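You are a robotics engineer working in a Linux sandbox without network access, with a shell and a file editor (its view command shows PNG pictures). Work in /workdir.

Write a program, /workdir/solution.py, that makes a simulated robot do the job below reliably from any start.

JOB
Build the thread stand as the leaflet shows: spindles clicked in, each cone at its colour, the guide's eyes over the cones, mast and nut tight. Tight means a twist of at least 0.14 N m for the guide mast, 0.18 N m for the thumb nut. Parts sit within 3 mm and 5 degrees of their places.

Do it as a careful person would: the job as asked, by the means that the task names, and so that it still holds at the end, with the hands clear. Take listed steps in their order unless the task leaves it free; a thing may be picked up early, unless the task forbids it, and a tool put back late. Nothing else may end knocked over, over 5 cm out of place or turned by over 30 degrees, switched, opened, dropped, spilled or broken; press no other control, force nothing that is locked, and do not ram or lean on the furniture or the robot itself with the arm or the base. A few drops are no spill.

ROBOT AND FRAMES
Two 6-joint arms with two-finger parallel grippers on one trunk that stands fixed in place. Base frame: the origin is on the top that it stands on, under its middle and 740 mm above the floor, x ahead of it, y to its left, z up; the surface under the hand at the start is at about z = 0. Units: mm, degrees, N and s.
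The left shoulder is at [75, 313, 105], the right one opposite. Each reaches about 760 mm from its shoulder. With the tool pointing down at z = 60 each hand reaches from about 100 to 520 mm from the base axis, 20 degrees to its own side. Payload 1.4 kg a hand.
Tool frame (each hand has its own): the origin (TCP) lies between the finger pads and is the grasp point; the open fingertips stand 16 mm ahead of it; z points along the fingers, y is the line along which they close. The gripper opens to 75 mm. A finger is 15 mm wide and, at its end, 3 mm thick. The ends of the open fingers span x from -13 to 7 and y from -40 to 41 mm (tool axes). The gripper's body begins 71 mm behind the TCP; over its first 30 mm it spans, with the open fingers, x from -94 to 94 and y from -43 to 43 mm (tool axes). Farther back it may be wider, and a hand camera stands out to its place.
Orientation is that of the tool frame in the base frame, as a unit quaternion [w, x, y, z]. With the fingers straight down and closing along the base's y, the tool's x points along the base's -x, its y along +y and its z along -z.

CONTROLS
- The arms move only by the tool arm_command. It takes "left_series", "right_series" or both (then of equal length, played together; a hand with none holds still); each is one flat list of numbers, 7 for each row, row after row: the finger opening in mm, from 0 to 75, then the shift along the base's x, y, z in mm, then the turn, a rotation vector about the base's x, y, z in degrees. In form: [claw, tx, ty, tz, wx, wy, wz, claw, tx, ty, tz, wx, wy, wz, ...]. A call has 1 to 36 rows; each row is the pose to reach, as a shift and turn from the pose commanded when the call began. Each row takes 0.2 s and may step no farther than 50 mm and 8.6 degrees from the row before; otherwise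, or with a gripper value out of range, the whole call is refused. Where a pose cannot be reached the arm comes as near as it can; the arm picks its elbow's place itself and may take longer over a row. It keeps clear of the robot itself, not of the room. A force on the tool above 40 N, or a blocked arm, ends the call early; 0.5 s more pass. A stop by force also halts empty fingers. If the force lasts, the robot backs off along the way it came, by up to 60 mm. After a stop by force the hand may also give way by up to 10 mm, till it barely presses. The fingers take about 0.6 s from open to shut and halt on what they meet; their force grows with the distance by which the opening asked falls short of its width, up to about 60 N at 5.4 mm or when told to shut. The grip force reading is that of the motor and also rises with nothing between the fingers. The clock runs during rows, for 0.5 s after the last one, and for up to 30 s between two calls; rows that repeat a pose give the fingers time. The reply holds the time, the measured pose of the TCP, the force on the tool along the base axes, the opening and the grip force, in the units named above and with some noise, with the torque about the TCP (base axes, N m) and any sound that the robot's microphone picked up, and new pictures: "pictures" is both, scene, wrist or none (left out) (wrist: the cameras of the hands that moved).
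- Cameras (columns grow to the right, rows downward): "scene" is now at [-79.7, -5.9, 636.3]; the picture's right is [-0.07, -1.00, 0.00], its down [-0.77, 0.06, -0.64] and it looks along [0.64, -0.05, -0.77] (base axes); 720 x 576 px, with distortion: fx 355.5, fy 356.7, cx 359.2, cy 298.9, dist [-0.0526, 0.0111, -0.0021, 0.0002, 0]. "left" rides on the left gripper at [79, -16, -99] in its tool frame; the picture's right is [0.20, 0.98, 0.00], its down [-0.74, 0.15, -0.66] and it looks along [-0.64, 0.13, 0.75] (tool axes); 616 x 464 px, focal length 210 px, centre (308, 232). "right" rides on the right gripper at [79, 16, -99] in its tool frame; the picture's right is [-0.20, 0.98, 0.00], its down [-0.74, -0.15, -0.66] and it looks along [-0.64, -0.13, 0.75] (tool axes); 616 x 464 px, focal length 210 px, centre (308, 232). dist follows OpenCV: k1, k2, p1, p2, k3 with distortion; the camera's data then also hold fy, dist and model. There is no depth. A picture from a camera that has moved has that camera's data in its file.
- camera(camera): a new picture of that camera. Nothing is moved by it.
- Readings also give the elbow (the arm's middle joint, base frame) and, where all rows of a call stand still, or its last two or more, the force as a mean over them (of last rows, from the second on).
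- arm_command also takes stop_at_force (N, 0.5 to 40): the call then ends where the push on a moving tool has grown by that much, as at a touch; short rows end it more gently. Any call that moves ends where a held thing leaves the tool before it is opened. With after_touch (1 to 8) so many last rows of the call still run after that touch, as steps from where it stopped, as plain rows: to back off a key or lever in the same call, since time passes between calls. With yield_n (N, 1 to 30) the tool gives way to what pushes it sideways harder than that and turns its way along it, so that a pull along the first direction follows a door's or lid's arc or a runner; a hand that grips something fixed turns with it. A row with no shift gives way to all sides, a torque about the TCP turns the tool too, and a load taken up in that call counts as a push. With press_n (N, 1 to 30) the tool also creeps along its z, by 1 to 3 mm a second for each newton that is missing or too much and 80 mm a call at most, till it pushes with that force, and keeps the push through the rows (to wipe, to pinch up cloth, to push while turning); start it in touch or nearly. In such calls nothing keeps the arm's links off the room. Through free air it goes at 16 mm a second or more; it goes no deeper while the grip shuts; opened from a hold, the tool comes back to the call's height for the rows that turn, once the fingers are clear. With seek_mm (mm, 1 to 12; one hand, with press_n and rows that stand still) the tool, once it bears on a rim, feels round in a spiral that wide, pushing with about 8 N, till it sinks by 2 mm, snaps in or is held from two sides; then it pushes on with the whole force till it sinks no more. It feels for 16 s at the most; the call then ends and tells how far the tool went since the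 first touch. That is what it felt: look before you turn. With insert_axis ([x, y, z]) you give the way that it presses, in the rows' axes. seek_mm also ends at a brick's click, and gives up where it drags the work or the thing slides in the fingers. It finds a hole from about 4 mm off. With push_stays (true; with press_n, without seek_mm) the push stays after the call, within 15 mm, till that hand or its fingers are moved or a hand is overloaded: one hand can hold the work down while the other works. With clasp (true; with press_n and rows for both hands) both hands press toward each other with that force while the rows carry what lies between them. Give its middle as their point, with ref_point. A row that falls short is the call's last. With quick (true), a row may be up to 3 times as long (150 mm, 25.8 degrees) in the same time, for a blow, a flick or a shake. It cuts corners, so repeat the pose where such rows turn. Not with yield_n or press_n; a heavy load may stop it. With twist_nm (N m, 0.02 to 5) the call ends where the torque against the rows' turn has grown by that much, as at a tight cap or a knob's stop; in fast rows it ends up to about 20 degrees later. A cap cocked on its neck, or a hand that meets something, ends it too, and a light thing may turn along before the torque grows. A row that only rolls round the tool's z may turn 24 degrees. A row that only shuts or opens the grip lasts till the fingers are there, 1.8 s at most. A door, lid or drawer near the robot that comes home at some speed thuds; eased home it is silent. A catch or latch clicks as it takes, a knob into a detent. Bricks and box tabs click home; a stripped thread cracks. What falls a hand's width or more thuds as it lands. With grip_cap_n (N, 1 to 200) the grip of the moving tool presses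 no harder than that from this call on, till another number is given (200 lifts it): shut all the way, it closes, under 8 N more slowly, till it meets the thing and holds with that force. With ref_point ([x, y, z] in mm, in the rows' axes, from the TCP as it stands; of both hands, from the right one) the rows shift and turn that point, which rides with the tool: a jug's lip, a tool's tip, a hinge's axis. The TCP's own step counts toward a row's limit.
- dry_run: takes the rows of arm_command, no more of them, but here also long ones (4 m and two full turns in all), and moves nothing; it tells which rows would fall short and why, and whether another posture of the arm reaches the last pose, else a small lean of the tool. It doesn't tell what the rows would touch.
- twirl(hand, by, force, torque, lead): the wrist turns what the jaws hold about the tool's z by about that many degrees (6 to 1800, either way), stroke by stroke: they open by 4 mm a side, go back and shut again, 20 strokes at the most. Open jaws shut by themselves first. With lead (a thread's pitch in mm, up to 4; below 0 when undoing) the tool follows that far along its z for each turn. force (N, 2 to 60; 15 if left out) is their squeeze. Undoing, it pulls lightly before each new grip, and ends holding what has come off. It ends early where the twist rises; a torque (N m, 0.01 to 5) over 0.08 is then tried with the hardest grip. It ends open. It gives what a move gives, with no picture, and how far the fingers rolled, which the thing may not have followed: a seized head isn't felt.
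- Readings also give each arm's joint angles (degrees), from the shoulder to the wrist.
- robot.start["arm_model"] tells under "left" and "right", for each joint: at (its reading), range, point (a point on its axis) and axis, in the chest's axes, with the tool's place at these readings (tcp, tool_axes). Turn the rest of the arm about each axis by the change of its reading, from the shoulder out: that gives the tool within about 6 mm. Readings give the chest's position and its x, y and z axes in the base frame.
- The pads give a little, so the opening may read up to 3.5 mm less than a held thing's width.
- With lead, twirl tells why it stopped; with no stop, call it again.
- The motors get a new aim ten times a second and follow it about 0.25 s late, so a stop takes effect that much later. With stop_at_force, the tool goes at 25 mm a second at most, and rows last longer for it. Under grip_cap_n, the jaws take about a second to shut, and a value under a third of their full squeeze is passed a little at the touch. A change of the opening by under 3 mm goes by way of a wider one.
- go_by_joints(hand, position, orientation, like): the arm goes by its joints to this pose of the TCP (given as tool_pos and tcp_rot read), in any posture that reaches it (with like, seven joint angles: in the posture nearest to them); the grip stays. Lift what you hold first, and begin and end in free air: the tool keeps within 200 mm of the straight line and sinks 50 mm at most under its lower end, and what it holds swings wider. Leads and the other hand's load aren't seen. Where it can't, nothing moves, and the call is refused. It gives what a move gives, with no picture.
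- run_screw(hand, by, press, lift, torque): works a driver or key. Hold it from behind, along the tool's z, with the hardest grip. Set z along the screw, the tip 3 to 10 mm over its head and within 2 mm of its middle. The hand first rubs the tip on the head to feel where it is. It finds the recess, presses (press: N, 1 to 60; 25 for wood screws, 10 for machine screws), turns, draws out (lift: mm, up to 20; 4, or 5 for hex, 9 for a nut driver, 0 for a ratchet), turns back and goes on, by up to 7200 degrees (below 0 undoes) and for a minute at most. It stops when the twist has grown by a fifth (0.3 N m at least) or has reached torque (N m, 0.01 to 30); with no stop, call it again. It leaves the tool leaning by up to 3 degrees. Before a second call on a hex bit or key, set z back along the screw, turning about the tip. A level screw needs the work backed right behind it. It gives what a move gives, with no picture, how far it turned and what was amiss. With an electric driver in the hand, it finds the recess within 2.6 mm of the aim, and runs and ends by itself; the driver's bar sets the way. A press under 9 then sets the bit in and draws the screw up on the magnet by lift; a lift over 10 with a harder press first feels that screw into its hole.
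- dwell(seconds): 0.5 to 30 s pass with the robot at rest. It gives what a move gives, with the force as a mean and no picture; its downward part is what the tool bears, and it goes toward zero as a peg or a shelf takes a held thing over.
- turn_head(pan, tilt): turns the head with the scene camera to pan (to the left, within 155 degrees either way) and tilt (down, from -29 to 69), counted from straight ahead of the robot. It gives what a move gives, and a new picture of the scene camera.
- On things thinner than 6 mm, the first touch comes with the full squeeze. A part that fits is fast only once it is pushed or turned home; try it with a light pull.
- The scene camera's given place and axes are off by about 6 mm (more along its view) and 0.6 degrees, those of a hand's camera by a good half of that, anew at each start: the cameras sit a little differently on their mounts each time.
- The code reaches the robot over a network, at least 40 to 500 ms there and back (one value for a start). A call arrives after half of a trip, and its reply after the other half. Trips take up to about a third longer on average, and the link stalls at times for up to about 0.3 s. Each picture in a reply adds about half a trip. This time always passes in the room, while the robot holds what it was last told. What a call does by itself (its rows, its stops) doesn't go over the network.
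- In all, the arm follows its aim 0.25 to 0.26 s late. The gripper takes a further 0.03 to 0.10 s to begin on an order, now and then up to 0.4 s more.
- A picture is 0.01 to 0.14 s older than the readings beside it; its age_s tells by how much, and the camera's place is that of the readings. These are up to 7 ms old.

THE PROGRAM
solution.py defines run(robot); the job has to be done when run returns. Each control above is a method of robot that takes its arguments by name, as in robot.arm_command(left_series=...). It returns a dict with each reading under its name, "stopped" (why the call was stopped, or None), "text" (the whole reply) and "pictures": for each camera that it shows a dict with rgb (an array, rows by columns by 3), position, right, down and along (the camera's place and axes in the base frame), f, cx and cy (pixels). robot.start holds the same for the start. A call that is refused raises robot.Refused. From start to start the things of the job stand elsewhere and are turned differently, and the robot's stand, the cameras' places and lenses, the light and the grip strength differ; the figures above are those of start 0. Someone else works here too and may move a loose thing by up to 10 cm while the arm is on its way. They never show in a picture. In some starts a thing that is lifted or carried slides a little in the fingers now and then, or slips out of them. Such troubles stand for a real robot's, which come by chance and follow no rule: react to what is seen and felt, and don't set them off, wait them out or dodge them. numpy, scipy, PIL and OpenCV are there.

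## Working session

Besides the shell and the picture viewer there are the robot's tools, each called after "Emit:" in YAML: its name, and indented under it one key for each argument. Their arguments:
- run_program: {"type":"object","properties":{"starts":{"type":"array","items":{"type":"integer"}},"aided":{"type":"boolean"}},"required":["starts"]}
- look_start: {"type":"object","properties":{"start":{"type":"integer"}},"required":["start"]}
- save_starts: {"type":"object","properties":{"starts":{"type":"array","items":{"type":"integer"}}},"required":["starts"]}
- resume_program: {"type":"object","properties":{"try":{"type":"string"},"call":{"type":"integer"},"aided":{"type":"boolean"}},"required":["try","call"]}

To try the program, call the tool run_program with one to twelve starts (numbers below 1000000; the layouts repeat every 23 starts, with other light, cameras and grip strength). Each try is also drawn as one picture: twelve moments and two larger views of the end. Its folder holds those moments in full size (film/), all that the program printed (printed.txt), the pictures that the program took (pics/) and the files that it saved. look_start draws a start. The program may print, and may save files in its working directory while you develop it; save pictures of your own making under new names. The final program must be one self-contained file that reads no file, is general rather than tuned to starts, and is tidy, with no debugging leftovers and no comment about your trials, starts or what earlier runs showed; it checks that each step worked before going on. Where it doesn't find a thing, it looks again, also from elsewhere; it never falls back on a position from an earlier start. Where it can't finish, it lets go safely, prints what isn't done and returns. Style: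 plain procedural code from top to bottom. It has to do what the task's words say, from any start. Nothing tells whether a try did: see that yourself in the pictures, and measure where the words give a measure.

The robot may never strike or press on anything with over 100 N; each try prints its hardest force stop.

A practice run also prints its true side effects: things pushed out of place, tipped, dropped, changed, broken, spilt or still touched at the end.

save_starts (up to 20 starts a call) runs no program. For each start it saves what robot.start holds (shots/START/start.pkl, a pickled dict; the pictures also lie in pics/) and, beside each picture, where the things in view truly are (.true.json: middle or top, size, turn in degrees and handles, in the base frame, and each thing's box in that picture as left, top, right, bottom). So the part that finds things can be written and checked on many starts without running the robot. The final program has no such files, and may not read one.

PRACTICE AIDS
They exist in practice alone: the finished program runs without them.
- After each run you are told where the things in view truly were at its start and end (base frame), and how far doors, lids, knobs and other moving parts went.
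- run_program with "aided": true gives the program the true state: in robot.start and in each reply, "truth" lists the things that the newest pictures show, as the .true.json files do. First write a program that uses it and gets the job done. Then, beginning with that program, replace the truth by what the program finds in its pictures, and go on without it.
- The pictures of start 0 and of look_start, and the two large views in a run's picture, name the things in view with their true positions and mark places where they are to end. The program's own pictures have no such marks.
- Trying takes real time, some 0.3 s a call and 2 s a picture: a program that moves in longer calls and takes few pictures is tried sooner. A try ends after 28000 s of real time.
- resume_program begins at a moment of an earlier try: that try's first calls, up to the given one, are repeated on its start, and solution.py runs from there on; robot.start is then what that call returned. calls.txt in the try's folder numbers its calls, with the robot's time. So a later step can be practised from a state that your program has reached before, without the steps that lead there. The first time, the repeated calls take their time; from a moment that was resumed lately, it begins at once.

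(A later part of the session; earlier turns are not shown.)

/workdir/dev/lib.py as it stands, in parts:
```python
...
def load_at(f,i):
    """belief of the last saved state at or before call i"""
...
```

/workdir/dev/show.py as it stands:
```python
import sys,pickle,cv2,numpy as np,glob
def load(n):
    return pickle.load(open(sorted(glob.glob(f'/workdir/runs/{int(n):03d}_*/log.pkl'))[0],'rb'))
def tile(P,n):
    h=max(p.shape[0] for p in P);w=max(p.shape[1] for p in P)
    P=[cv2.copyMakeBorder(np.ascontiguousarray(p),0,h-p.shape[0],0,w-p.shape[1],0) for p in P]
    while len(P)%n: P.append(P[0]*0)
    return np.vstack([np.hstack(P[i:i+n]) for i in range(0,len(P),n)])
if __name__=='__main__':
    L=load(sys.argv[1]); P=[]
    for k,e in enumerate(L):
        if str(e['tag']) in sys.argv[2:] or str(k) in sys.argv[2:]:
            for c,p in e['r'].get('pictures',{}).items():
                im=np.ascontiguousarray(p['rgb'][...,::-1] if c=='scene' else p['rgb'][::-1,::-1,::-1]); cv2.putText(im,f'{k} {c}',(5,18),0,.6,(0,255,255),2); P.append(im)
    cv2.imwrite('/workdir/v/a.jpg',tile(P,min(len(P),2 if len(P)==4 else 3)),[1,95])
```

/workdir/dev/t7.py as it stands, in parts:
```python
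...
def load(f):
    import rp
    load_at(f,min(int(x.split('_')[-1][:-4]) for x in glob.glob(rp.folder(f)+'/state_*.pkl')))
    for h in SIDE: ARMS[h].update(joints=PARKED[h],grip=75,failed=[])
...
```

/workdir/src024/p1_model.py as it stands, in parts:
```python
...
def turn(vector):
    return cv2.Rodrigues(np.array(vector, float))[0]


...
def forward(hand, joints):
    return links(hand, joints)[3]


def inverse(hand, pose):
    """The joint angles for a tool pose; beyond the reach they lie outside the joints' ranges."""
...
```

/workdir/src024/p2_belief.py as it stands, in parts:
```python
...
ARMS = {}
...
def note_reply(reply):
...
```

```bash
cd /workdir/dev; awk -F'[][]' '$2>=322 && $2<=440' ../runs/024_start190/dbg.txt | grep -v "look\|held" | cut -c1-170 | head -120
```

```text
[322]   glance []
[322] PLAN spindle 0 left 1.45 50.00 [383.97 347.64   8.97] [-56. -56. -11.]
[322]   travel right 160 0.10
[325]   travel left 160 14.60
[330]    miss [-3.9  -1.23 -1.71] [-0.12  0.62 -0.12]
[331]    miss [3.11 0.43 2.2 ] [ 0.28 -0.5   0.2 ]
[332]    miss [-1.18  0.12 -0.52] [0.16 0.55 0.29]
[333]    miss [2.3  0.12 1.98] [-0.02 -0.39  0.49]
[334]    miss [-1.55 -0.14 -0.72] [-0.14  0.7   0.57]
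[335]    miss [-0.7  -0.27 -0.25] [-0.17  0.45  0.55]
[336] gap 10.80 [-0.41 -0.98 -0.48]
[336]   draw 2.43 [ 1.   -1.4   0.06]
[336]    miss [ 1.   -1.4   1.06] [-1.36 -1.99 -0.02]
[337]    miss [ 0.77 -1.11  1.19] [-0.59 -0.7  -1.24]
[338]    miss [0.23 0.05 0.99] [-0.14 -0.47 -1.75]
[340]   rack 0.66/0.57/1.0/0.9
[340]   drawn 23.52 [-0.01 -0.01  0.    0.01 -0.   -0.  ] 0
[340]   travel left 320 8.00
[341] TEXT heard: thud
[341] DROPPING spindle 0 5 25 [370.94 284.82 237.71]
[342] TROUBLE practice drop of spindle 0
[342] STATE spindle [-56. -56. -11.]
[348]   glance ['pad 1']
[348] find pad 1 scene True (1.28, 0.81, 294, 381, 5, 0, 70)
[348]   travel left 0 57.76
[351] find spindle 0 scene True (1.1, 0.66, 337, 373, 6, 90, 37) (1.0, 0.61, 335, 371, 6, 90, -143) (1.0, 0.6, 354, 387, 6, 90, 37)
[352]   glance []
[352]   travel left 120 13.52
[355]   travel left 0 3.13
[358]   travel left 120 4.67
[361] find spindle 0 left True (0.87, 0.48, 332, 369, 18, 103, -144) (0.81, 0.45, 332, 369, 18, 77, 35) (0.65, 0.33, 313, 258, 6, 90, 180)
[361] PLAN spindle 0 left 17.68 -75.00 [375.51 400.34  28.72] [183. 540.   6.]
[361]   travel left 120 1.77
[366]    miss [-1.27 -2.38 -1.91] [ 1.   -0.49  0.52]
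[367]    miss [ 2.04 -0.55 -3.32] [ 0.19 -0.45  0.76]
[368]    miss [ 1.95  0.3  -3.19] [ 0.25 -0.37  0.55]
[369]    miss [ 2.07  0.04 -3.15] [-0.1  -0.42  0.5 ]
[370]    miss [ 1.87 -0.13 -3.13] [-0.19 -0.57  0.52]
[371]    miss [ 1.94 -0.55 -3.22] [-0.25 -0.6   0.44]
[372]    miss [ 1.95 -0.56 -3.21] [-0.27 -0.57  0.39]
[374] gap 10.40 [-1.47 -1.72 -1.64]
[376]   travel left 160 8.00
[380]    miss [-0.6   1.63 -0.65] [ 0.    0.42 -0.75]
[385] PLAN spindle 0 left 5.58 60.00 [184.41 540.19   6.02] [-56. -56. -11.]
[385]   travel left 80 13.11
[390]    miss [-2.08  6.12  0.43] [ 1.28  0.72 -0.3 ]
[391]    miss [-0.47  3.13 -3.44] [ 0.26  0.25 -0.58]
[392]    miss [-0.95  3.2  -3.21] [ 0.48  0.38 -0.58]
[393]    miss [-1.03  2.96 -3.16] [ 0.68  0.7  -0.7 ]
[394]    miss [-1.12  2.89 -3.16] [ 0.65  0.68 -0.59]
[395]    miss [-1.01  3.01 -3.08] [ 0.77  0.95 -0.68]
[396]    miss [-1.06  3.08 -2.98] [ 0.76  0.93 -0.59]
[398] gap 10.40 [-0.43 -5.62 -2.29]
[400]   travel left 360 10.00
[406]   aim [0. 0.] [0. 0.]
[406]    miss [-6.66  6.14 -4.76] [ 0.71  0.35 -0.38]
[407]    miss [ 0.29 -4.67  1.86] [-0.82 -0.05  0.46]
[408]    miss [ 0.39  5.11 -0.01] [ 0.86 -0.02  0.46]
[409]    miss [ 2.44 -1.53  0.66] [-0.52  0.14  1.35]
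[410]    miss [1.57 3.3  1.33] [-0.12  0.16  1.27]
[411]    miss [ 2.17 -2.84  2.21] [-0.74 -0.05  0.89]
[412]    miss [-2.73  2.84 -2.85] [0.94 0.43 0.21]
[414]   lowered [ 5.   -2.97 -1.42] [ 0.1 -0.4  1.4]
[416]   aim [ 1.39 -0.8 ] [0. 0.]
[416]    miss [-3.5   3.29  1.24] [-0.51 -0.12  0.45]
[417]    miss [ 1.   -0.31  0.43] [-0.03 -0.65  0.9 ]
[418]    miss [-0.95  0.95 -2.13] [ 0.03 -0.01  1.25]
[419]    miss [0.37 0.74 1.47] [ 0.1  -0.49  0.83]
[420]    miss [0.55 0.72 1.37] [ 0.   -0.43  1.05]
[421]    miss [0.21 0.13 1.08] [-0.28 -0.25  1.33]
[422]   lowered [ 3.89 -2.96 -1.14] [ 0.8  0.3 -0.2]
[424]   aim [-1.38  0.81] [0. 0.]
[424]    miss [-3.28  6.65 -5.18] [0.94 0.13 0.44]
[425]    miss [-1.63 -3.72  2.44] [-0.82 -0.58 -0.87]
[426]    miss [-1.87 -0.25 -2.23] [ 0.37 -0.24 -0.56]
[427]    miss [-0.91 -1.76  2.38] [-0.86 -0.39 -0.35]
[428]    miss [-0.85 -0.49 -1.22] [-0.1  -0.06 -0.09]
[429]    miss [-0.11 -0.48  1.87] [-0.63 -0.43 -0.22]
[430]   lowered [ 4.19 -0.94 -1.19] [-0.5  0.1  0.5]
[432]   aim [1.25 0.54] [0. 0.]
[432]    miss [-5.55  3.61 -2.05] [-0.19  0.28  0.68]
[433]    miss [-2.26 -3.41  0.07] [-0.77 -0.05  0.24]
[434]    miss [-0.43 -0.07 -0.8 ] [-0.19  0.05  0.68]
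[435]   lowered [ 5.13 -2.3  -1.03] [0.6 1.5 0.9]
[437]   aim [ 0.13 -1.35] [0. 0.]
[437]    miss [-5.38  4.8  -2.65] [ 0.1   0.19 -0.03]
[438]    miss [-0.47 -0.44 -1.97] [-0.28  0.31  0.16]
[439]    miss [0.6  0.8  0.41] [ 0.11 -0.22 -0.38]
[440]    miss [-0.78  0.23 -2.52] [ 0.27  0.28 -0.12]
```

```bash
cd /workdir/dev; export OMP_NUM_THREADS=1 OPENBLAS_NUM_THREADS=1; cat rp.py | head -70; cat lib.py; cat wrap.py; ls ../runs/024_start190 | head -30
```

```text
"""Replay: rp.replay(run_folder, hook) runs that try's own solution.py (or the given one) on its logged replies."""
import os,sys,glob,pickle,cv2,numpy as np,re
os.environ["REPLAY"]="1"
from show import tile
class Done(BaseException): pass
def folder(f): return glob.glob(f'/workdir/runs/{f}')[0] if '_' in f else glob.glob(f'/workdir/runs/{int(f.split(":")[0]):03d}_start{f.split(":")[1]}')[0]
def pics(d):
    L=pickle.load(open(d+'/log.pkl','rb')); F=sorted(glob.glob(d+'/pics/*.png'),key=lambda f:int(os.path.basename(f).split('_')[0])); F=[f for f in F if not os.path.basename(f).startswith('000')]
    need=[(i,c) for i,e in enumerate(L) if i and e['r'] for c in e['r']['pictures']]
    return L,dict(zip(need,F[-len(need):] if len(F)>len(need) and os.environ.get('TAIL') else F))
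class Fake:
    class Refused(Exception): pass
    def __init__(s,d,stop): s.L,s.F=pics(d); s.start=s.L[0]['r']; [p.update(rgb=cv2.imread(f'{d}/pics/000_{c}.png')[...,::-1]) for c,p in s.start['pictures'].items() if os.path.exists(f'{d}/pics/000_{c}.png')]; s.i=0; s.stop=stop
    def __getattr__(s,name):
        def call(**k):
            s.i+=1
            if s.i>=len(s.L) or s.i>s.stop: raise Done
            e=s.L[s.i]
            if e['name']!=name: print('diverged at',s.i,name,e['name']); raise Done
            if e['r'] is None: raise s.Refused(e['refused'])
            r=dict(e['r']); r['pictures']={c:dict(p,rgb=cv2.imread(s.F[s.i,c])[...,::-1]) for c,p in r['pictures'].items()}
            return r
        return call
def overlay(G,view,names=None,s=1):
    im=np.uint8(view['rgb'][...,::-1]).copy(); im=cv2.resize(im,None,fx=s,fy=s,interpolation=cv2.INTER_CUBIC)
    for n in G['PARTS'] if names is None else names:
        X=G['outline'](view,G['PARTS'][n]['kind'],G['part_pose'](n),G['standing_frusta'](n))[0]
        for u,v in ((G['pixels_of'](view,X)+.5)*s).astype(int): im[v:v+1+(s>2),u:u+1+(s>2)]=(255,0,255)
    return im if view['camera']=='scene' else np.ascontiguousarray(im[::-1,::-1])
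def replay(f,stop=10**9,hook=None,src=None):
    d=folder(f); G={}; exec(compile(open(src or d+'/solution.py').read(),'solution.py','exec'),G); R=Fake(d,stop); G['R']=R
    if hook:
        look=G['look']
        def hooked(*a,**k):
            v=look(*a,**k); hook(G,R.i,v); return v
        G['look']=hooked
    try: G['run'](R)
    except Done: pass
    return G
if __name__=='__main__':
    # rp.py raw|fit RUN:START scale idx...
    mode,f,s=sys.argv[1],sys.argv[2],float(sys.argv[3]); want=list(map(int,sys.argv[4:])); P=[]
    def add(i,im):
        if s>1: h,w=im.shape[:2]; im=np.ascontiguousarray(im[int(h*.3):int(h*.88),int(w*.27):int(w*.73)])
        cv2.putText(im,str(i),(5,18),0,.6,(0,255,255),2); P.append(im)
    if mode=='raw':
        L,F=pics(folder(f))
        for w in want:
            (i,c),p=max(((k,p) for k,p in F.items() if k[0]<=w),key=lambda x:x[0]); im=cv2.resize(cv2.imread(p),None,fx=s,fy=s,interpolation=cv2.INTER_CUBIC); add(i,im if c=='scene' else np.ascontiguousarray(im[::-1,::-1]))
    else: replay(f,max(want),lambda G,i,v: add(i,overlay(G,v,s=s)) if i in want else None)
    cv2.imwrite('/workdir/v/a.jpg',tile(P,min(len(P),2 if len(P)==4 else 3)),[1,92])
import os,sys,glob,pickle,json,time
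sys.path.insert(0,'/workdir/dev')
from show import tile
for _f in sorted(glob.glob('/workdir/src/p*.py')): exec(compile(open(_f).read(),_f,'exec'))
def dbg(*a):
    if os.environ.get("ECHO"): print(*a)
    NOTES.append(a)
NOTES=[]
np.set_printoptions(suppress=True,linewidth=190,precision=2)
def ortho(view,name,rgb,w=40,z0=-8,z1=None,s=6,draw=True):
    kind=PARTS[name]['kind'];pose=PARTS[name]['fit']['pose'] if PARTS[name].get('fit') else part_pose(name); eye=camera_pose(view)[0]
    z1=z1 or HEIGHT[kind]+8; c=pose[0]+pose[1][:,2]*(z0+z1)/2
    d=(c-eye)/norm(c-eye); u=np.cross(d,pose[1][:,2]);u/=norm(u); v=np.cross(u,d); hh=max((z1-z0)/2,w*.8)
    a,b=np.meshgrid(np.arange(-w,w,1/s),np.arange(hh,-hh,-1/s))
    im=cv2.remap(np.ascontiguousarray(rgb[...,::-1]),np.float32(pixels_of(view,c+a[...,None]*u+b[...,None]*v)),None,cv2.INTER_CUBIC); im=(255*(im/255)**.7).astype(np.uint8)
    if draw:
      for X in outline(view,kind,pose,standing_frusta(name))[0]:
        r=X-eye; Y=eye+r*((c-eye)@d)/(r@d)-c; cv2.circle(im,(int((Y@u+w)*s+.5),int((hh-Y@v)*s+.5)),1,(255,0,255),-1)
    return im
def overlay(view,rgb,names=None,s=1):
    im=np.ascontiguousarray(rgb[...,::-1]).copy(); im[cv2.Canny(view['hidden'].astype(np.uint8)*255,50,100)>0]=(255,255,0); im=cv2.resize(im,None,fx=s,fy=s,interpolation=cv2.INTER_CUBIC)
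    for n in names or PARTS:
        X=outline(view,PARTS[n]['kind'],part_pose(n),standing_frusta(n))[0]
        for u,v in ((pixels_of(view,X)+.5)*s).astype(int): im[v:v+1+(s>1),u:u+1+(s>1)]=(255,0,255)
    return im if view['camera']=='scene' else np.ascontiguousarray(im[::-1,::-1])
def report():
    sd=np.sqrt(np.diag(BELIEF['cov']))
    for h in SIDE:
        sc=np.r_[np.full(18,1/DEG),1,1,1,np.full(3,1/DEG),1,1,1,np.full(3,1/DEG)]; v=value(h)*sc; s=sd[BELIEF['slots'][h]]*sc
        print(h,'off',v[:6],'flex',v[7:11],'play',v[12:18],'seat',v[18:24],'foot',v[24:],'sd',s[18:21])
    print('scene',value('scene')*np.r_[1,1,1,np.full(3,1/DEG)],'plate',part_pose('plate')[0],heading(part_pose('plate')[1])/DEG)
def load_at(f,i):
    """belief of the last saved state at or before call i"""
    import rp
    d=rp.folder(f); n=max(k for k in (int(x.split('_')[-1][:-4]) for x in glob.glob(d+'/state_*.pkl')) if k<=i); S=pickle.load(open(f'{d}/state_{n}.pkl','rb'))
    start_belief(); EMPTY_SPOTS.clear(); row=S.pop('RACK_HOLES',None)
    for k,v in S.items():
        if k in globals(): globals()[k].clear(); (globals()[k].extend if isinstance(v,list) else globals()[k].update)(v)
    if row is not None:
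        for p in PARTS.values(): p['unsure']=False
        (m,ax),_=BOXES.pop('rack'); set_part('rack','rack',(np.r_[m[:2],RACK_TOP],ax),pose_spread(3,.1,.1,2))
        for s in RACK_HOLES:
            if not PARTS[s].get('handled'): set_part(s,'spindle',(RACK_HOLES[s]-PIN*UP,np.eye(3)),pose_spread(.3,.2,.2,0),'rack',PIN)
    for p in PARTS.values(): p.setdefault('close_ups',0)
    if 'TABLE_ENDS' not in S:
        TABLE_ENDS.update(left=float(os.environ.get('LEFT',700)),right=float(os.environ.get('RIGHT',-520))); BOXES['side wall']=(np.array([0,TABLE_ENDS['left']+140,400]),np.eye(3)),np.array([1500,100,500])
    global LOG,FILES,AT
    LOG,FILES=rp.pics(d); AT=n
def view_at(i):
    global AT
    for e in LOG[AT+1:i+1]:
        if e['r']: note_reply(e['r'])
    AT=i; c=next(iter(LOG[i]['r']['pictures'])); rgb=cv2.imread(FILES[i,c])[...,::-1]
    v=make_view(c,dict(LOG[i]['r']['pictures'][c],rgb=rgb)); v['raw']=rgb; return v
def zoom(v,name,size=400,s=2):
    im=overlay(v,v['raw'],[name] if name in PARTS else ['plate'],s); c=pixels_of(v,middle_of(PART_KINDS[name],part_pose(name)) if name in PARTS else LOST[name])*s
    if v['camera']!='scene': c=np.array(im.shape[1::-1])-c
    return cv2.getRectSubPix(im,(size,size),tuple(map(float,np.clip(c,0,im.shape[1::-1]))))


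# ---- development wrapper (not part of the final program)
import pickle as _pickle, time as _time, os as _os, traceback as _tb, sys as _sys
np.set_printoptions(suppress=True, linewidth=170, precision=2)
cv2.setNumThreads(1)
_LOG = []
_NOTES = []
def dbg(*a):
    line = f"[{len(_LOG) - 1}] " + " ".join(f"{x:.2f}" if isinstance(x, float) else str(x) for x in a)
    _NOTES.append(line)
    if _os.environ.get("ECHO"): print(line)
    elif not _os.environ.get("REPLAY"): open("dbg.txt", "a").write(line + "\n")
_STATE = ("BELIEF", "PARTS", "ARMS", "WOOD", "LOST", "EMPTY_SPOTS", "BOXES", "SOUGHT_IN_VAIN", "TABLE_ENDS")
_CAP = 4300
_T0 = _time.time()
def keep_state(tag=""):
    dbg("STATE", tag)
    if not _os.environ.get("REPLAY"):
        _pickle.dump({k: globals()[k] for k in _STATE if k in globals()}, open(f"state_{len(_LOG) - 1}.pkl", "wb"))
        _pickle.dump(_LOG, open("log.pkl", "wb"))
def load_state(blob):
    for k, v in _pickle.loads(blob).items():
        globals()[k].clear()
        (globals()[k].extend if isinstance(v, list) else globals()[k].update)(v)
def _lite(r):
    r = dict(r)
    r["pictures"] = {c: {k: v for k, v in p.items() if k != "rgb"} for c, p in (r.get("pictures") or {}).items()}
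    return r
class _Logged:
    def __init__(self, robot):
        self.robot, self.start, self.Refused = robot, robot.start, robot.Refused
        _LOG.append(dict(name="start", args={}, r=_lite(robot.start)))
    def __getattr__(self, name):
        def call(**k):
            t = _time.time()
            if t - _T0 > _CAP and not _os.environ.get("REPLAY"): raise RuntimeError("dev time cap")
            f, who = _sys._getframe(1), []
            while f and f.f_code.co_name != "run": who.append(f.f_code.co_name); f = f.f_back
            e = dict(name=name, args=k, who=who[::-1], cpu=_time.process_time(), cmd={h: a.get("command") for h, a in ARMS.items()}, band={h: np.copy(a.get("band")) for h, a in ARMS.items()})
            try: r = getattr(self.robot, name)(**k)
            except self.Refused as x:
                _LOG.append(dict(e, r=None, refused=str(x))); dbg("REFUSED", name, str(x)[:200]); raise
            _LOG.append(dict(e, r=_lite(r), dt=_time.time() - t))
            if r.get("stopped"): dbg("STOPPED", r["stopped"])
            for line in r["text"].split("\n"):
                if not line.startswith(("clock", "left_", "right_", "chest", "head pan", "left joints", "right joints", "stop")) and name != "camera" and line.strip(): dbg("TEXT", line[:200])
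            return r
        return call
_run = run
def run(robot):
    t = _time.time()
    try: _run(_Logged(robot))
    except Exception:
        dbg(_tb.format_exc()); print(_tb.format_exc()[-600:])
    finally:
        keep_state("end"); print("calls", len(_LOG), "cpu", round(_time.process_time()), "real", round(_time.time() - t))
def resume(robot, path):
    load_state(open(path, "rb").read()); ROBOT["robot"] = robot; note_reply(robot.start)
calls.txt
dbg.txt
film
film.png
log.pkl
pics
printed.txt
solution.py
state_215.pkl
state_229.pkl
state_30.pkl
state_321.pkl
state_342.pkl
state_504.pkl
state_679.pkl
state_680.pkl
```

```bash
cd /workdir/dev; export OMP_NUM_THREADS=1 OPENBLAS_NUM_THREADS=1; cat > fr.py <<'E'
import glob,pickle,sys,numpy as np,re
np.set_printoptions(suppress=True,linewidth=190,precision=2)
DEG=np.pi/180
def states(d): return [(n,pickle.load(open(f'{d}/state_{n}.pkl','rb'))['ARMS']) for n in sorted(int(x.split('_')[-1][:-4]) for x in glob.glob(d+'/state_*.pkl'))]
for n,A in states('../runs/024_start190'): print(n,A['left']['friction'],A['left']['ease']/DEG)
for d in sorted(glob.glob('../runs/02[34]_start*')):
    S=states(d)
    for h in ('left','right'):
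        F=np.array([A[h]['friction'] for n,A in S[2:]]); E=np.array([A[h]['ease'] for n,A in S[2:]])/DEG
        print(d[-12:],h[0],'med',np.median(F,0),'max',F.max(0),'ease',abs(E).max(0))
E
python3 fr.py
```

```text
30 [1. 1. 1. 1. 1. 1.] [0. 0. 0. 0. 0. 0.]
215 [1.01 0.81 1.07 1.4  1.05 0.83] [ 0.03 -0.18 -0.31  0.02 -0.17  0.01]
229 [0.99 0.88 1.18 1.41 1.09 0.74] [ 0.06 -0.23 -0.14  0.   -0.02  0.04]
321 [1.03 0.93 1.2  1.39 1.26 0.67] [-0.06 -0.12 -0.11 -0.02 -0.05 -0.09]
342 [1.05 0.88 1.16 1.1  1.27 0.72] [-0.03  0.04 -0.11 -0.08 -0.08 -0.09]
504 [1.27 0.5  1.14 1.16 1.29 0.73] [-0.15 -0.04 -0.33 -0.36 -0.52 -0.3 ]
679 [1.01 0.6  1.11 1.49 1.32 0.54] [ 0.21 -0.12 -0.36 -0.27 -0.35 -0.14]
680 [1.01 0.6  1.11 1.49 1.32 0.54] [ 0.21 -0.12 -0.36 -0.27 -0.35 -0.14]
023_start162 l med [0.92 1.04 0.97 1.04 0.85 0.78] max [1.01 1.16 1.04 1.22 1.04 1.  ] ease [0.06 0.34 0.34 0.27 0.22 0.13]
023_start162 r med [0.98 1.21 1.08 1.25 1.04 0.86] max [1.06 1.21 1.11 1.33 1.05 0.9 ] ease [0.11 0.38 0.3  0.33 0.2  0.12]
023_start165 l med [0.91 1.02 0.98 1.13 1.03 0.91] max [0.94 1.15 1.14 1.27 1.16 0.99] ease [0.14 0.31 0.43 0.28 0.37 0.28]
023_start165 r med [1. 1. 1. 1. 1. 1.] max [1.   1.37 1.2  1.36 1.   1.  ] ease [0.05 0.19 0.24 0.23 0.08 0.09]
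023_start168 l med [0.94 0.92 1.01 0.95 0.97 0.76] max [0.99 1.09 1.1  0.98 1.06 0.86] ease [0.13 0.29 0.35 0.16 0.21 0.15]
023_start168 r med [1.01 1.11 1.09 1.05 1.   0.98] max [1.09 1.18 1.21 1.19 1.13 1.02] ease [0.1  0.21 0.43 0.16 0.25 0.18]
023_start169 l med [1.06 1.11 1.1  1.09 0.9  0.92] max [1.1  1.29 1.13 1.27 0.97 0.95] ease [0.1  0.47 0.49 0.26 0.25 0.18]
023_start169 r med [1.   1.1  1.04 1.08 1.13 0.83] max [1.01 1.16 1.09 1.2  1.24 0.97] ease [0.06 0.24 0.41 0.28 0.21 0.15]
023_start170 l med [1.01 1.06 1.07 1.04 1.11 0.97] max [1.04 1.15 1.18 1.13 1.19 1.  ] ease [0.13 0.5  0.31 0.42 0.19 0.17]
023_start170 r med [1.04 1.1  1.05 1.19 0.93 0.84] max [1.08 1.23 1.14 1.35 1.04 0.9 ] ease [0.11 0.18 0.33 0.34 0.21 0.12]
023_start171 l med [0.96 1.07 1.15 1.1  0.97 0.84] max [1.   1.17 1.22 1.29 1.05 1.  ] ease [0.09 0.5  0.57 0.35 0.24 0.13]
023_start171 r med [1.07 1.14 1.18 1.34 1.08 0.93] max [1.16 1.27 1.25 1.54 1.1  1.  ] ease [0.08 0.16 0.46 0.17 0.18 0.11]
023_start172 l med [0.91 1.03 1.01 1.18 0.95 0.89] max [1.   1.12 1.09 1.23 1.02 1.  ] ease [0.09 0.44 0.36 0.47 0.34 0.1 ]
023_start172 r med [1.02 1.06 0.95 1.22 1.   1.04] max [1.1  1.17 1.04 1.32 1.09 1.09] ease [0.07 0.3  0.28 0.24 0.24 0.15]
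023_start174 l med [0.95 0.95 1.   0.89 0.99 0.76] max [1.16 1.06 1.12 0.97 1.07 0.85] ease [0.21 0.43 0.28 0.2  0.28 0.27]
023_start174 r med [1. 1. 1. 1. 1. 1.] max [1.   1.21 1.05 1.3  1.   1.01] ease [0.03 0.22 0.02 0.34 0.05 0.09]
023_start176 l med [1.16 1.47 1.07 1.85 1.15 1.17] max [1.16 1.53 1.19 1.97 1.15 1.17] ease [1.01 1.06 0.71 2.   0.62 0.38]
023_start176 r med [1.   0.89 0.84 0.91 1.   1.  ] max [1. 1. 1. 1. 1. 1.] ease [0.   0.14 0.19 0.1  0.   0.  ]
023_start177 l med [1.09 1.   1.02 1.   0.89 0.81] max [1.13 1.25 1.14 1.12 1.02 1.  ] ease [0.12 0.47 0.34 0.3  0.23 0.31]
023_start177 r med [0.99 1.08 1.02 1.24 0.95 1.05] max [1.06 1.23 1.19 1.33 1.05 1.09] ease [0.12 0.37 0.38 0.44 0.33 0.13]
023_start179 l med [0.9  1.09 1.03 1.14 1.16 0.99] max [0.97 1.33 1.1  1.85 1.23 1.04] ease [0.1  0.25 0.39 0.43 0.16 0.12]
023_start179 r med [1.02 1.2  1.02 1.18 0.92 0.89] max [1.04 1.26 1.1  1.28 0.98 0.95] ease [0.05 0.2  0.34 0.2  0.19 0.08]
023_start182 l med [1.03 1.02 1.04 1.   1.07 1.  ] max [1.05 1.1  1.1  1.08 1.09 1.09] ease [0.04 0.66 0.39 0.28 0.24 0.11]
023_start182 r med [1.1  1.15 1.03 1.1  1.07 0.93] max [1.13 1.29 1.21 1.25 1.16 0.95] ease [0.06 0.25 0.58 0.36 0.14 0.13]
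024_start184 l med [1.   1.05 0.99 1.   1.07 0.81] max [1.06 1.09 1.22 1.17 1.36 0.91] ease [0.06 0.32 0.26 0.18 0.18 0.07]
024_start184 r med [1.04 1.06 1.11 1.14 0.96 1.02] max [1.04 1.1  1.21 1.39 1.09 1.06] ease [0.05 0.25 0.23 0.23 0.15 0.13]
024_start186 l med [1.19 1.07 1.07 1.14 1.   1.02] max [1.19 2.   1.68 2.   1.35 1.08] ease [0.88 2.   1.7  2.   1.21 0.46]
024_start186 r med [1.06 1.29 1.08 1.42 0.93 0.87] max [1.07 1.34 1.14 1.44 1.04 0.89] ease [0.06 0.39 0.24 0.39 0.5  0.15]
024_start187 l med [0.98 1.1  1.12 1.07 0.9  1.03] max [1.01 1.19 1.23 1.23 0.92 1.04] ease [0.04 0.2  0.48 0.27 0.34 0.13]
024_start187 r med [1.01 1.1  1.14 1.06 0.99 0.87] max [1.01 1.2  1.18 1.33 1.01 0.91] ease [0.03 0.27 0.25 0.37 0.16 0.08]
024_start189 l med [1.01 1.09 1.02 1.18 1.1  0.73] max [1.02 1.21 1.09 1.26 1.85 1.05] ease [0.03 0.19 0.18 0.29 0.3  0.15]
024_start189 r med [1.07 1.07 1.18 1.26 1.4  0.86] max [1.07 1.13 1.18 1.26 1.4  0.91] ease [0.05 0.25 0.34 0.38 1.   0.15]
024_start190 l med [1.02 0.74 1.15 1.4  1.28 0.7 ] max [1.27 0.93 1.2  1.49 1.32 0.74] ease [0.21 0.23 0.36 0.36 0.52 0.3 ]
024_start190 r med [0.93 1.28 0.96 1.3  1.   0.89] max [1.   1.28 1.   1.3  1.   1.  ] ease [0.08 0.08 0.08 0.23 0.13 0.09]
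024_start191 l med [0.97 0.95 1.09 1.15 1.06 0.83] max [0.97 1.17 1.11 1.32 1.07 0.85] ease [0.12 0.2  0.33 0.16 0.21 0.06]
024_start191 r med [1.   1.08 1.03 0.96 0.84 0.96] max [1.18 1.16 1.13 1.12 0.97 0.99] ease [0.09 0.27 0.26 0.31 0.14 0.16]
024_start196 l med [0.97 0.84 1.07 1.1  1.04 0.91] max [1.03 1.03 1.19 1.2  1.1  0.99] ease [0.11 0.17 0.22 0.3  0.1  0.12]
024_start196 r med [1.03 1.1  0.98 1.24 0.9  0.83] max [1.05 1.17 1.08 1.51 0.91 0.92] ease [0.03 0.1  0.41 0.36 0.18 0.05]
024_start198 l med [1.03 1.1  0.91 1.   0.97 0.76] max [1.06 1.18 1.04 1.42 1.35 0.92] ease [0.03 0.36 0.7  0.59 0.48 0.19]
024_start198 r med [1.1  0.83 1.04 0.86 0.92 0.72] max [1.1  1.05 1.12 1.   1.01 1.  ] ease [0.1  0.14 0.23 0.16 0.15 0.12]
024_start201 l med [1.04 0.99 1.13 1.25 1.13 0.8 ] max [1.06 1.02 1.16 1.3  1.18 1.  ] ease [0.09 0.08 0.36 0.16 0.17 0.09]
024_start201 r med [0.98 1.07 1.11 1.11 0.93 0.69] max [1.01 1.18 1.21 1.51 1.28 0.96] ease [0.06 0.16 0.16 0.22 0.35 0.11]
024_start203 l med [0.9  1.05 1.05 1.24 0.97 0.99] max [1.09 1.52 1.25 1.89 1.17 1.13] ease [0.08 1.07 0.43 1.55 0.35 0.55]
024_start203 r med [1.04 1.13 1.04 0.91 0.96 0.98] max [1.04 1.14 1.04 1.13 1.   1.04] ease [0.12 0.18 0.24 0.24 0.25 0.1 ]
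024_start204 l med [1.13 1.06 1.08 1.04 0.78 0.85] max [1.19 1.14 1.16 1.22 0.91 0.91] ease [0.15 0.23 0.49 0.31 0.16 0.06]
024_start204 r med [0.98 1.   1.   1.08 1.   0.97] max [1.   1.16 1.02 1.22 1.03 1.  ] ease [0.01 0.22 0.15 0.39 0.1  0.07]
024_start206 l med [1.   1.1  1.   1.09 1.03 0.72] max [1.09 1.23 1.33 1.26 1.69 1.  ] ease [0.09 0.27 0.21 0.5  0.29 0.22]
024_start206 r med [1.   1.   1.14 1.02 0.93 0.93] max [1.03 1.21 1.18 1.15 0.97 0.95] ease [0.12 0.3  0.19 0.24 0.16 0.09]
```

```bash
cd /workdir/dev; export OMP_NUM_THREADS=1 OPENBLAS_NUM_THREADS=1; cat > jl.py <<'E'
exec(open('lib.py').read())
f,lo,hi=sys.argv[1],int(sys.argv[2]),int(sys.argv[3]); load_at(f,lo); h=sys.argv[4]
for e in LOG[AT+1:lo]:
    if e['r']: note_reply(e['r'])
for i in range(lo,hi):
    e=LOG[i]; q0=ARMS[h]['joints']; note_reply(e['r']); q1=ARMS[h]['joints']
    if e['name']!='arm_command' or h+'_series' not in e['args']: continue
    rows=np.reshape(e['args'][h+'_series'],(-1,7)); p,a=forward(h,e['cmd'][h])
    C=np.array([inverse(h,(p+r[1:4],turn(r[4:]*DEG)@a)) for r in rows])
    print(i,e['who'][-4],len(rows),'q',np.round(q1/DEG),'\n    want',(C[-1]-q0)/DEG,'lead',(C[-2 if len(C)>1 else -1]-C[-1])/DEG,'got',(q1-q0)/DEG)
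E
python3 jl.py 24:190 405 436 left; python3 jl.py 24:190 555 575 left
```

```text
405 follow 6 q [-75. -44. 152.  22. -39. -25.] 
    want [-0.12  0.21  2.24 -3.08 -0.23 -0.26] lead [-0.46 -0.87  1.03 -2.   -1.43 -0.78] got [-0.1   0.23  2.38 -3.58 -0.43 -0.29]
407 follow 4 q [-75. -45. 153.  23. -38. -24.] 
    want [ 0.18 -0.35  0.52 -0.31  0.97  1.28] lead [-0.45 -0.88  1.01  1.89  0.    0.  ] got [ 0.34 -1.01  0.71  1.06  0.96  1.13]
408 follow 4 q [-76. -44. 153.  20. -38. -25.] 
    want [-0.15  0.61 -0.11 -1.72 -0.17 -0.67] lead [ 0.    0.85  0.   -1.77  0.   -0.76] got [-0.42  0.93  0.1  -2.23 -0.13 -0.8 ]
409 follow 4 q [-76. -45. 153.  22. -38. -24.] 
    want [-0.15 -0.64 -0.11  0.69 -0.17  1.17] lead [ 0.   -0.8   0.    1.65 -0.    0.74] got [-0.27 -1.13 -0.04  1.86  0.25  1.14]
410 follow 4 q [-76. -44. 153.  21. -38. -24.] 
    want [ 0.45  0.59 -0.11 -1.48 -0.17  0.03] lead [ 0.45  0.77  0.   -1.55  0.    0.  ] got [-0.06  1.21  0.03 -1.51 -0.08 -0.31]
411 follow 4 q [-76. -45. 153.  23. -38. -24.] 
    want [ 0.81 -0.94 -0.11  0.35 -0.17  0.03] lead [ 0.48 -0.72  0.    1.46  0.    0.  ] got [ 0.29 -0.89 -0.02  1.7  -0.16 -0.25]
412 follow 4 q [-75. -45. 153.  21. -38. -24.] 
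    want [ 0.69 -0.1  -0.11 -1.7  -0.17  0.03] lead [ 0.5   0.    0.   -1.34  0.    0.  ] got [ 0.87  0.03 -0.03 -1.87  0.1   0.25]
413 follow 4 q [-75. -45. 153.  22. -37. -24.] 
    want [ 0.1  -0.1  -0.11  0.61  0.4   0.03] lead [ 0.   -0.    0.    1.22  1.36 -0.  ] got [ 0.03  0.04 -0.01  1.38  0.85 -0.1 ]
414 follow 7 q [-76. -44. 155.  18. -40. -25.] 
    want [-0.61  0.85  1.97 -3.4  -1.7  -0.78] lead [-0.48  0.71  0.99 -1.17 -1.34 -0.74] got [-0.87  0.77  1.78 -3.71 -2.77 -1.1 ]
415 follow 6 q [-75. -43. 153.  22. -38. -25.] 
    want [ 0.59 -0.02 -2.46  2.82  1.39  0.65] lead [ 0.48  0.72 -0.99  1.17  1.34  0.74] got [ 0.28  0.51 -2.    3.24  1.74  0.56]
417 follow 4 q [-74. -44. 153.  22. -36. -24.] 
    want [ 1.85 -0.69 -0.72 -0.53  1.65  1.41] lead [-0.   -0.69  0.    1.19  1.33 -0.  ] got [ 1.5  -0.95 -0.11  0.06  1.97  0.85]
418 follow 4 q [-74. -44. 153.  21. -36. -23.] 
    want [ 0.19 -0.05 -0.26 -0.87 -0.32  0.74] lead [ 0.   -0.    0.   -1.18  0.    0.75] got [-0.03 -0.09 -0.08 -0.6  -0.11  1.  ]
419 follow 4 q [-74. -44. 153.  21. -37. -24.] 
    want [ 0.19 -0.05  0.09 -0.41 -0.32 -0.59] lead [ 0.    0.    1.03  0.    0.   -0.72] got [-0.16  0.36  0.4  -0.14 -0.15 -1.  ]
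420 follow 4 q [-74. -44. 153.  21. -36. -24.] 
    want [ 0.19 -0.21 -0.28 -0.41 -0.32  0.72] lead [-0.   -0.65  0.    0.   -0.    0.68] got [-0.05 -0.08  0.01 -0.01  0.13  0.38]
421 follow 4 q [-74. -44. 153.  21. -36. -23.] 
    want [ 0.19 -0.32 -0.28 -0.41 -0.32  0.76] lead [ 0.   -0.65 -0.    0.   -0.    0.7 ] got [ 0.05 -0.07 -0.03  0.03  0.12  0.49]
422 follow 6 q [-76. -43. 155.  18. -40. -25.] 
    want [-0.89  0.72  1.78 -2.66 -2.35 -1.42] lead [-0.49  0.67  1.02 -1.14 -1.33 -0.7 ] got [-1.58  0.71  1.64 -2.88 -3.5  -1.66]
423 follow 6 q [-76. -45. 153.  23. -39. -26.] 
    want [-0.19 -1.07 -2.41  4.29  0.41 -0.56] lead [-0.49 -0.66 -1.02  1.14  1.33 -0.7 ] got [-0.85 -1.49 -2.15  4.68  0.69 -0.95]
425 follow 4 q [-75. -44. 152.  23. -39. -26.] 
    want [ 2.17  1.12 -0.66 -0.12  0.95  0.66] lead [-0.   -0.63  0.    1.14 -0.   -0.69] got [ 1.53  1.46 -0.16  0.52  0.23 -0.09]
426 follow 4 q [-75. -44. 152.  23. -39. -25.] 
    want [-0.24 -0.57 -0.27 -0.87 -0.3   0.51] lead [-0.46 -0.66 -0.   -1.11  0.    0.  ] got [-0.16 -0.94 -0.04 -0.45  0.18  0.32]
427 follow 4 q [-75. -43. 152.  23. -39. -25.] 
    want [-0.26  0.72 -0.27 -0.47 -0.3   0.51] lead [-0.49  0.63  0.    0.    0.    0.  ] got [-0.32  1.17  0.08 -0.04 -0.18  0.12]
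428 follow 4 q [-75. -44. 152.  23. -39. -25.] 
    want [-0.18 -0.83 -0.27 -0.47 -0.3   0.51] lead [-0.49 -0.59  0.    0.    0.    0.  ] got [-0.17 -1.03  0.02  0.03 -0.01  0.21]
429 follow 4 q [-76. -43. 152.  23. -39. -26.] 
    want [ 0.07  0.39 -0.27 -0.47 -0.3  -0.17] lead [ 0.    0.57  0.   -0.    0.   -0.65] got [-0.03  1.   -0.06 -0.09  0.04 -0.51]
430 follow 7 q [-76. -44. 155.  20. -40. -25.] 
    want [-0.31 -0.89  2.53 -3.46 -0.6   0.57] lead [-0.5  -0.52  1.02 -1.1  -1.34  0.67] got [-0.25 -1.04  2.18 -3.04 -1.01  0.88]
431 follow 5 q [-75. -44. 153.  22. -38. -24.] 
    want [ 0.97 -0.13 -2.2   1.88  1.23  0.65] lead [ 0.5   0.52 -1.02  1.11  1.34  0.67] got [ 1.15  0.07 -1.76  2.04  2.1   0.9 ]
433 follow 4 q [-74. -44. 153.  22. -37. -23.] 
    want [ 0.8  -0.03 -0.68 -0.18  0.69  0.56] lead [-0.49 -0.53  0.    1.15  0.   -0.61] got [ 0.9  -0.03 -0.11  0.37  0.48  0.38]
434 follow 4 q [-74. -44. 153.  22. -37. -24.] 
    want [-0.62 -0.13 -0.34 -0.69 -0.56 -0.37] lead [-0.49 -0.    0.   -1.12 -0.   -0.6 ] got [-0.67 -0.15  0.15 -0.48 -0.14 -0.24]
435 follow 7 q [-75. -44. 155.  18. -39. -24.] 
    want [-0.55  0.57  2.09 -3.   -1.46 -0.99] lead [-0.48  0.51  1.04 -1.09 -1.28 -0.63] got [-0.51  0.75  1.81 -3.23 -2.02 -0.74]
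555 follow 4 q [-91. -33. 155.  17. -70. -44.] 
    want [ 0.37 -0.78 -0.09 -0.39 -0.1  -0.41] lead [ 0.   -0.6   0.    1.82  0.   -0.39] got [ 0.02 -0.65  0.05  0.3   0.03 -0.75]
556 follow 4 q [-91. -33. 155.  17. -70. -44.] 
    want [ 0.37  0.07 -0.09 -0.83 -0.1   0.68] lead [ 0.    0.58  0.   -0.    0.    0.39] got [ 0.03  0.26  0.05 -0.08  0.07  0.06]
557 follow 7 q [-91. -32. 157.  13. -71. -44.] 
    want [ 0.43  1.39  1.55 -3.19 -0.18 -0.38] lead [ 0.47  0.59  1.01 -1.84 -1.2  -0.42] got [ 0.3   1.42  1.69 -4.21 -1.04 -0.42]
558 follow 6 q [-90. -33. 155.  17. -69. -43.] 
    want [ 0.82 -1.57 -2.18  3.45  1.25  1.24] lead [ 0.47 -0.59 -1.02  1.86  1.2   0.42] got [ 0.66 -1.35 -2.01  4.25  1.58  0.96]
560 follow 4 q [-90. -35. 157.  14. -69. -40.] 
    want [ 0.31 -2.13  1.74 -4.53  0.85  4.34] lead [-0.46 -0.58  1.03 -0.    0.    0.4 ] got [-0.03 -2.21  2.01 -3.14  0.29  3.68]
561 follow 4 q [-90. -35. 157.  13. -68. -40.] 
    want [ 0.31 -0.09 -0.19 -1.32  0.53  0.51] lead [ 0.   -0.    0.   -1.93  1.17  0.  ] got [-0.04 -0.33  0.04 -0.9   0.83 -0.01]
562 follow 4 q [-90. -35. 157.  13. -68. -39.] 
    want [ 0.31  0.28 -0.19 -0.63 -0.25  1.18] lead [0.   0.56 0.   0.   0.   0.42] got [ 0.09  0.43 -0.13  0.25  0.03  1.13]
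563 follow 4 q [-90. -35. 157.  13. -68. -39.] 
    want [ 0.31 -0.12 -0.19 -0.63 -0.25 -0.45] lead [ 0.   -0.    0.   -0.    0.   -0.38] got [ 0.07 -0.09  0.01 -0.07  0.03  0.04]
564 follow 4 q [-90. -35. 157.  13. -68. -39.] 
    want [ 0.31 -0.12 -0.19 -0.63 -0.25 -0.73] lead [-0.    0.    0.    0.   -0.   -0.45] got [ 0.38 -0.09 -0.03  0.06  0.11 -0.7 ]
565 follow 4 q [-89. -36. 157.  12. -67. -39.] 
    want [ 0.31 -0.12 -0.19 -0.63  0.08 -0.04] lead [ 0.    0.    0.   -0.    1.16  0.  ] got [ 0.28 -0.31 -0.12 -0.78  0.73  0.63]
566 follow 4 q [-89. -36. 157.  14. -67. -39.] 
    want [ 0.31 -0.12 -0.19  0.41 -0.43 -0.54] lead [ 0.    0.    0.    1.89  0.   -0.45] got [ 0.27 -0.01 -0.04  1.83  0.05 -0.39]
567 follow 9 q [-90. -31. 157.  11. -70. -43.] 
    want [-0.94  3.95  0.22 -1.93 -2.76 -4.68] lead [-0.46  0.57  1.   -1.73 -1.12 -0.46] got [-0.74  4.28  0.38 -2.77 -3.39 -4.47]
568 follow 7 q [-90. -31. 157.  11. -71. -44.] 
    want [-0.4   0.15  0.4  -0.16  0.58 -0.22] lead [-0.46  0.57  1.    1.73  1.12 -0.46] got [-0.46  0.42  0.07  0.08 -0.77 -0.71]
569 follow 8 q [-90. -31. 158.   9. -71. -42.] 
    want [ 0.04  0.18  0.88 -1.24  1.35  0.48] lead [-0.46  0.57  1.   -1.73  1.12  0.46] got [ 0.08  0.06  0.72 -2.84  0.06  1.68]
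570 follow 9 q [-91. -33. 154.  18. -70. -45.] 
    want [-1.02 -2.06 -3.76  9.67  0.61 -3.12] lead [-0.46 -0.56 -1.01  1.7   1.13 -0.46] got [-0.86 -2.34 -3.59  9.63  1.22 -2.49]
572 follow 4 q [-91. -35. 157.  15. -69. -41.] 
    want [-0.22 -1.92  2.36 -4.2   0.66  4.11] lead [-0.48 -0.52  1.02  0.    0.    0.5 ] got [-0.12 -1.61  2.19 -3.31  0.49  4.17]
573 follow 4 q [-91. -35. 157.  15. -69. -40.] 
    want [ 0.01 -0.62 -0.03 -0.19  0.55 -0.22] lead [ 0.   -0.55  0.    1.88  1.1   0.  ] got [-0.01 -0.7   0.25  0.24  0.84  0.44]
574 follow 4 q [-91. -36. 157.  15. -69. -42.] 
    want [ 0.01 -0.02 -0.03 -0.49 -0.27 -1.13] lead [ 0.    0.    0.    0.    1.13 -0.53] got [-0.04 -0.1  -0.15  0.28  0.04 -1.29]
```

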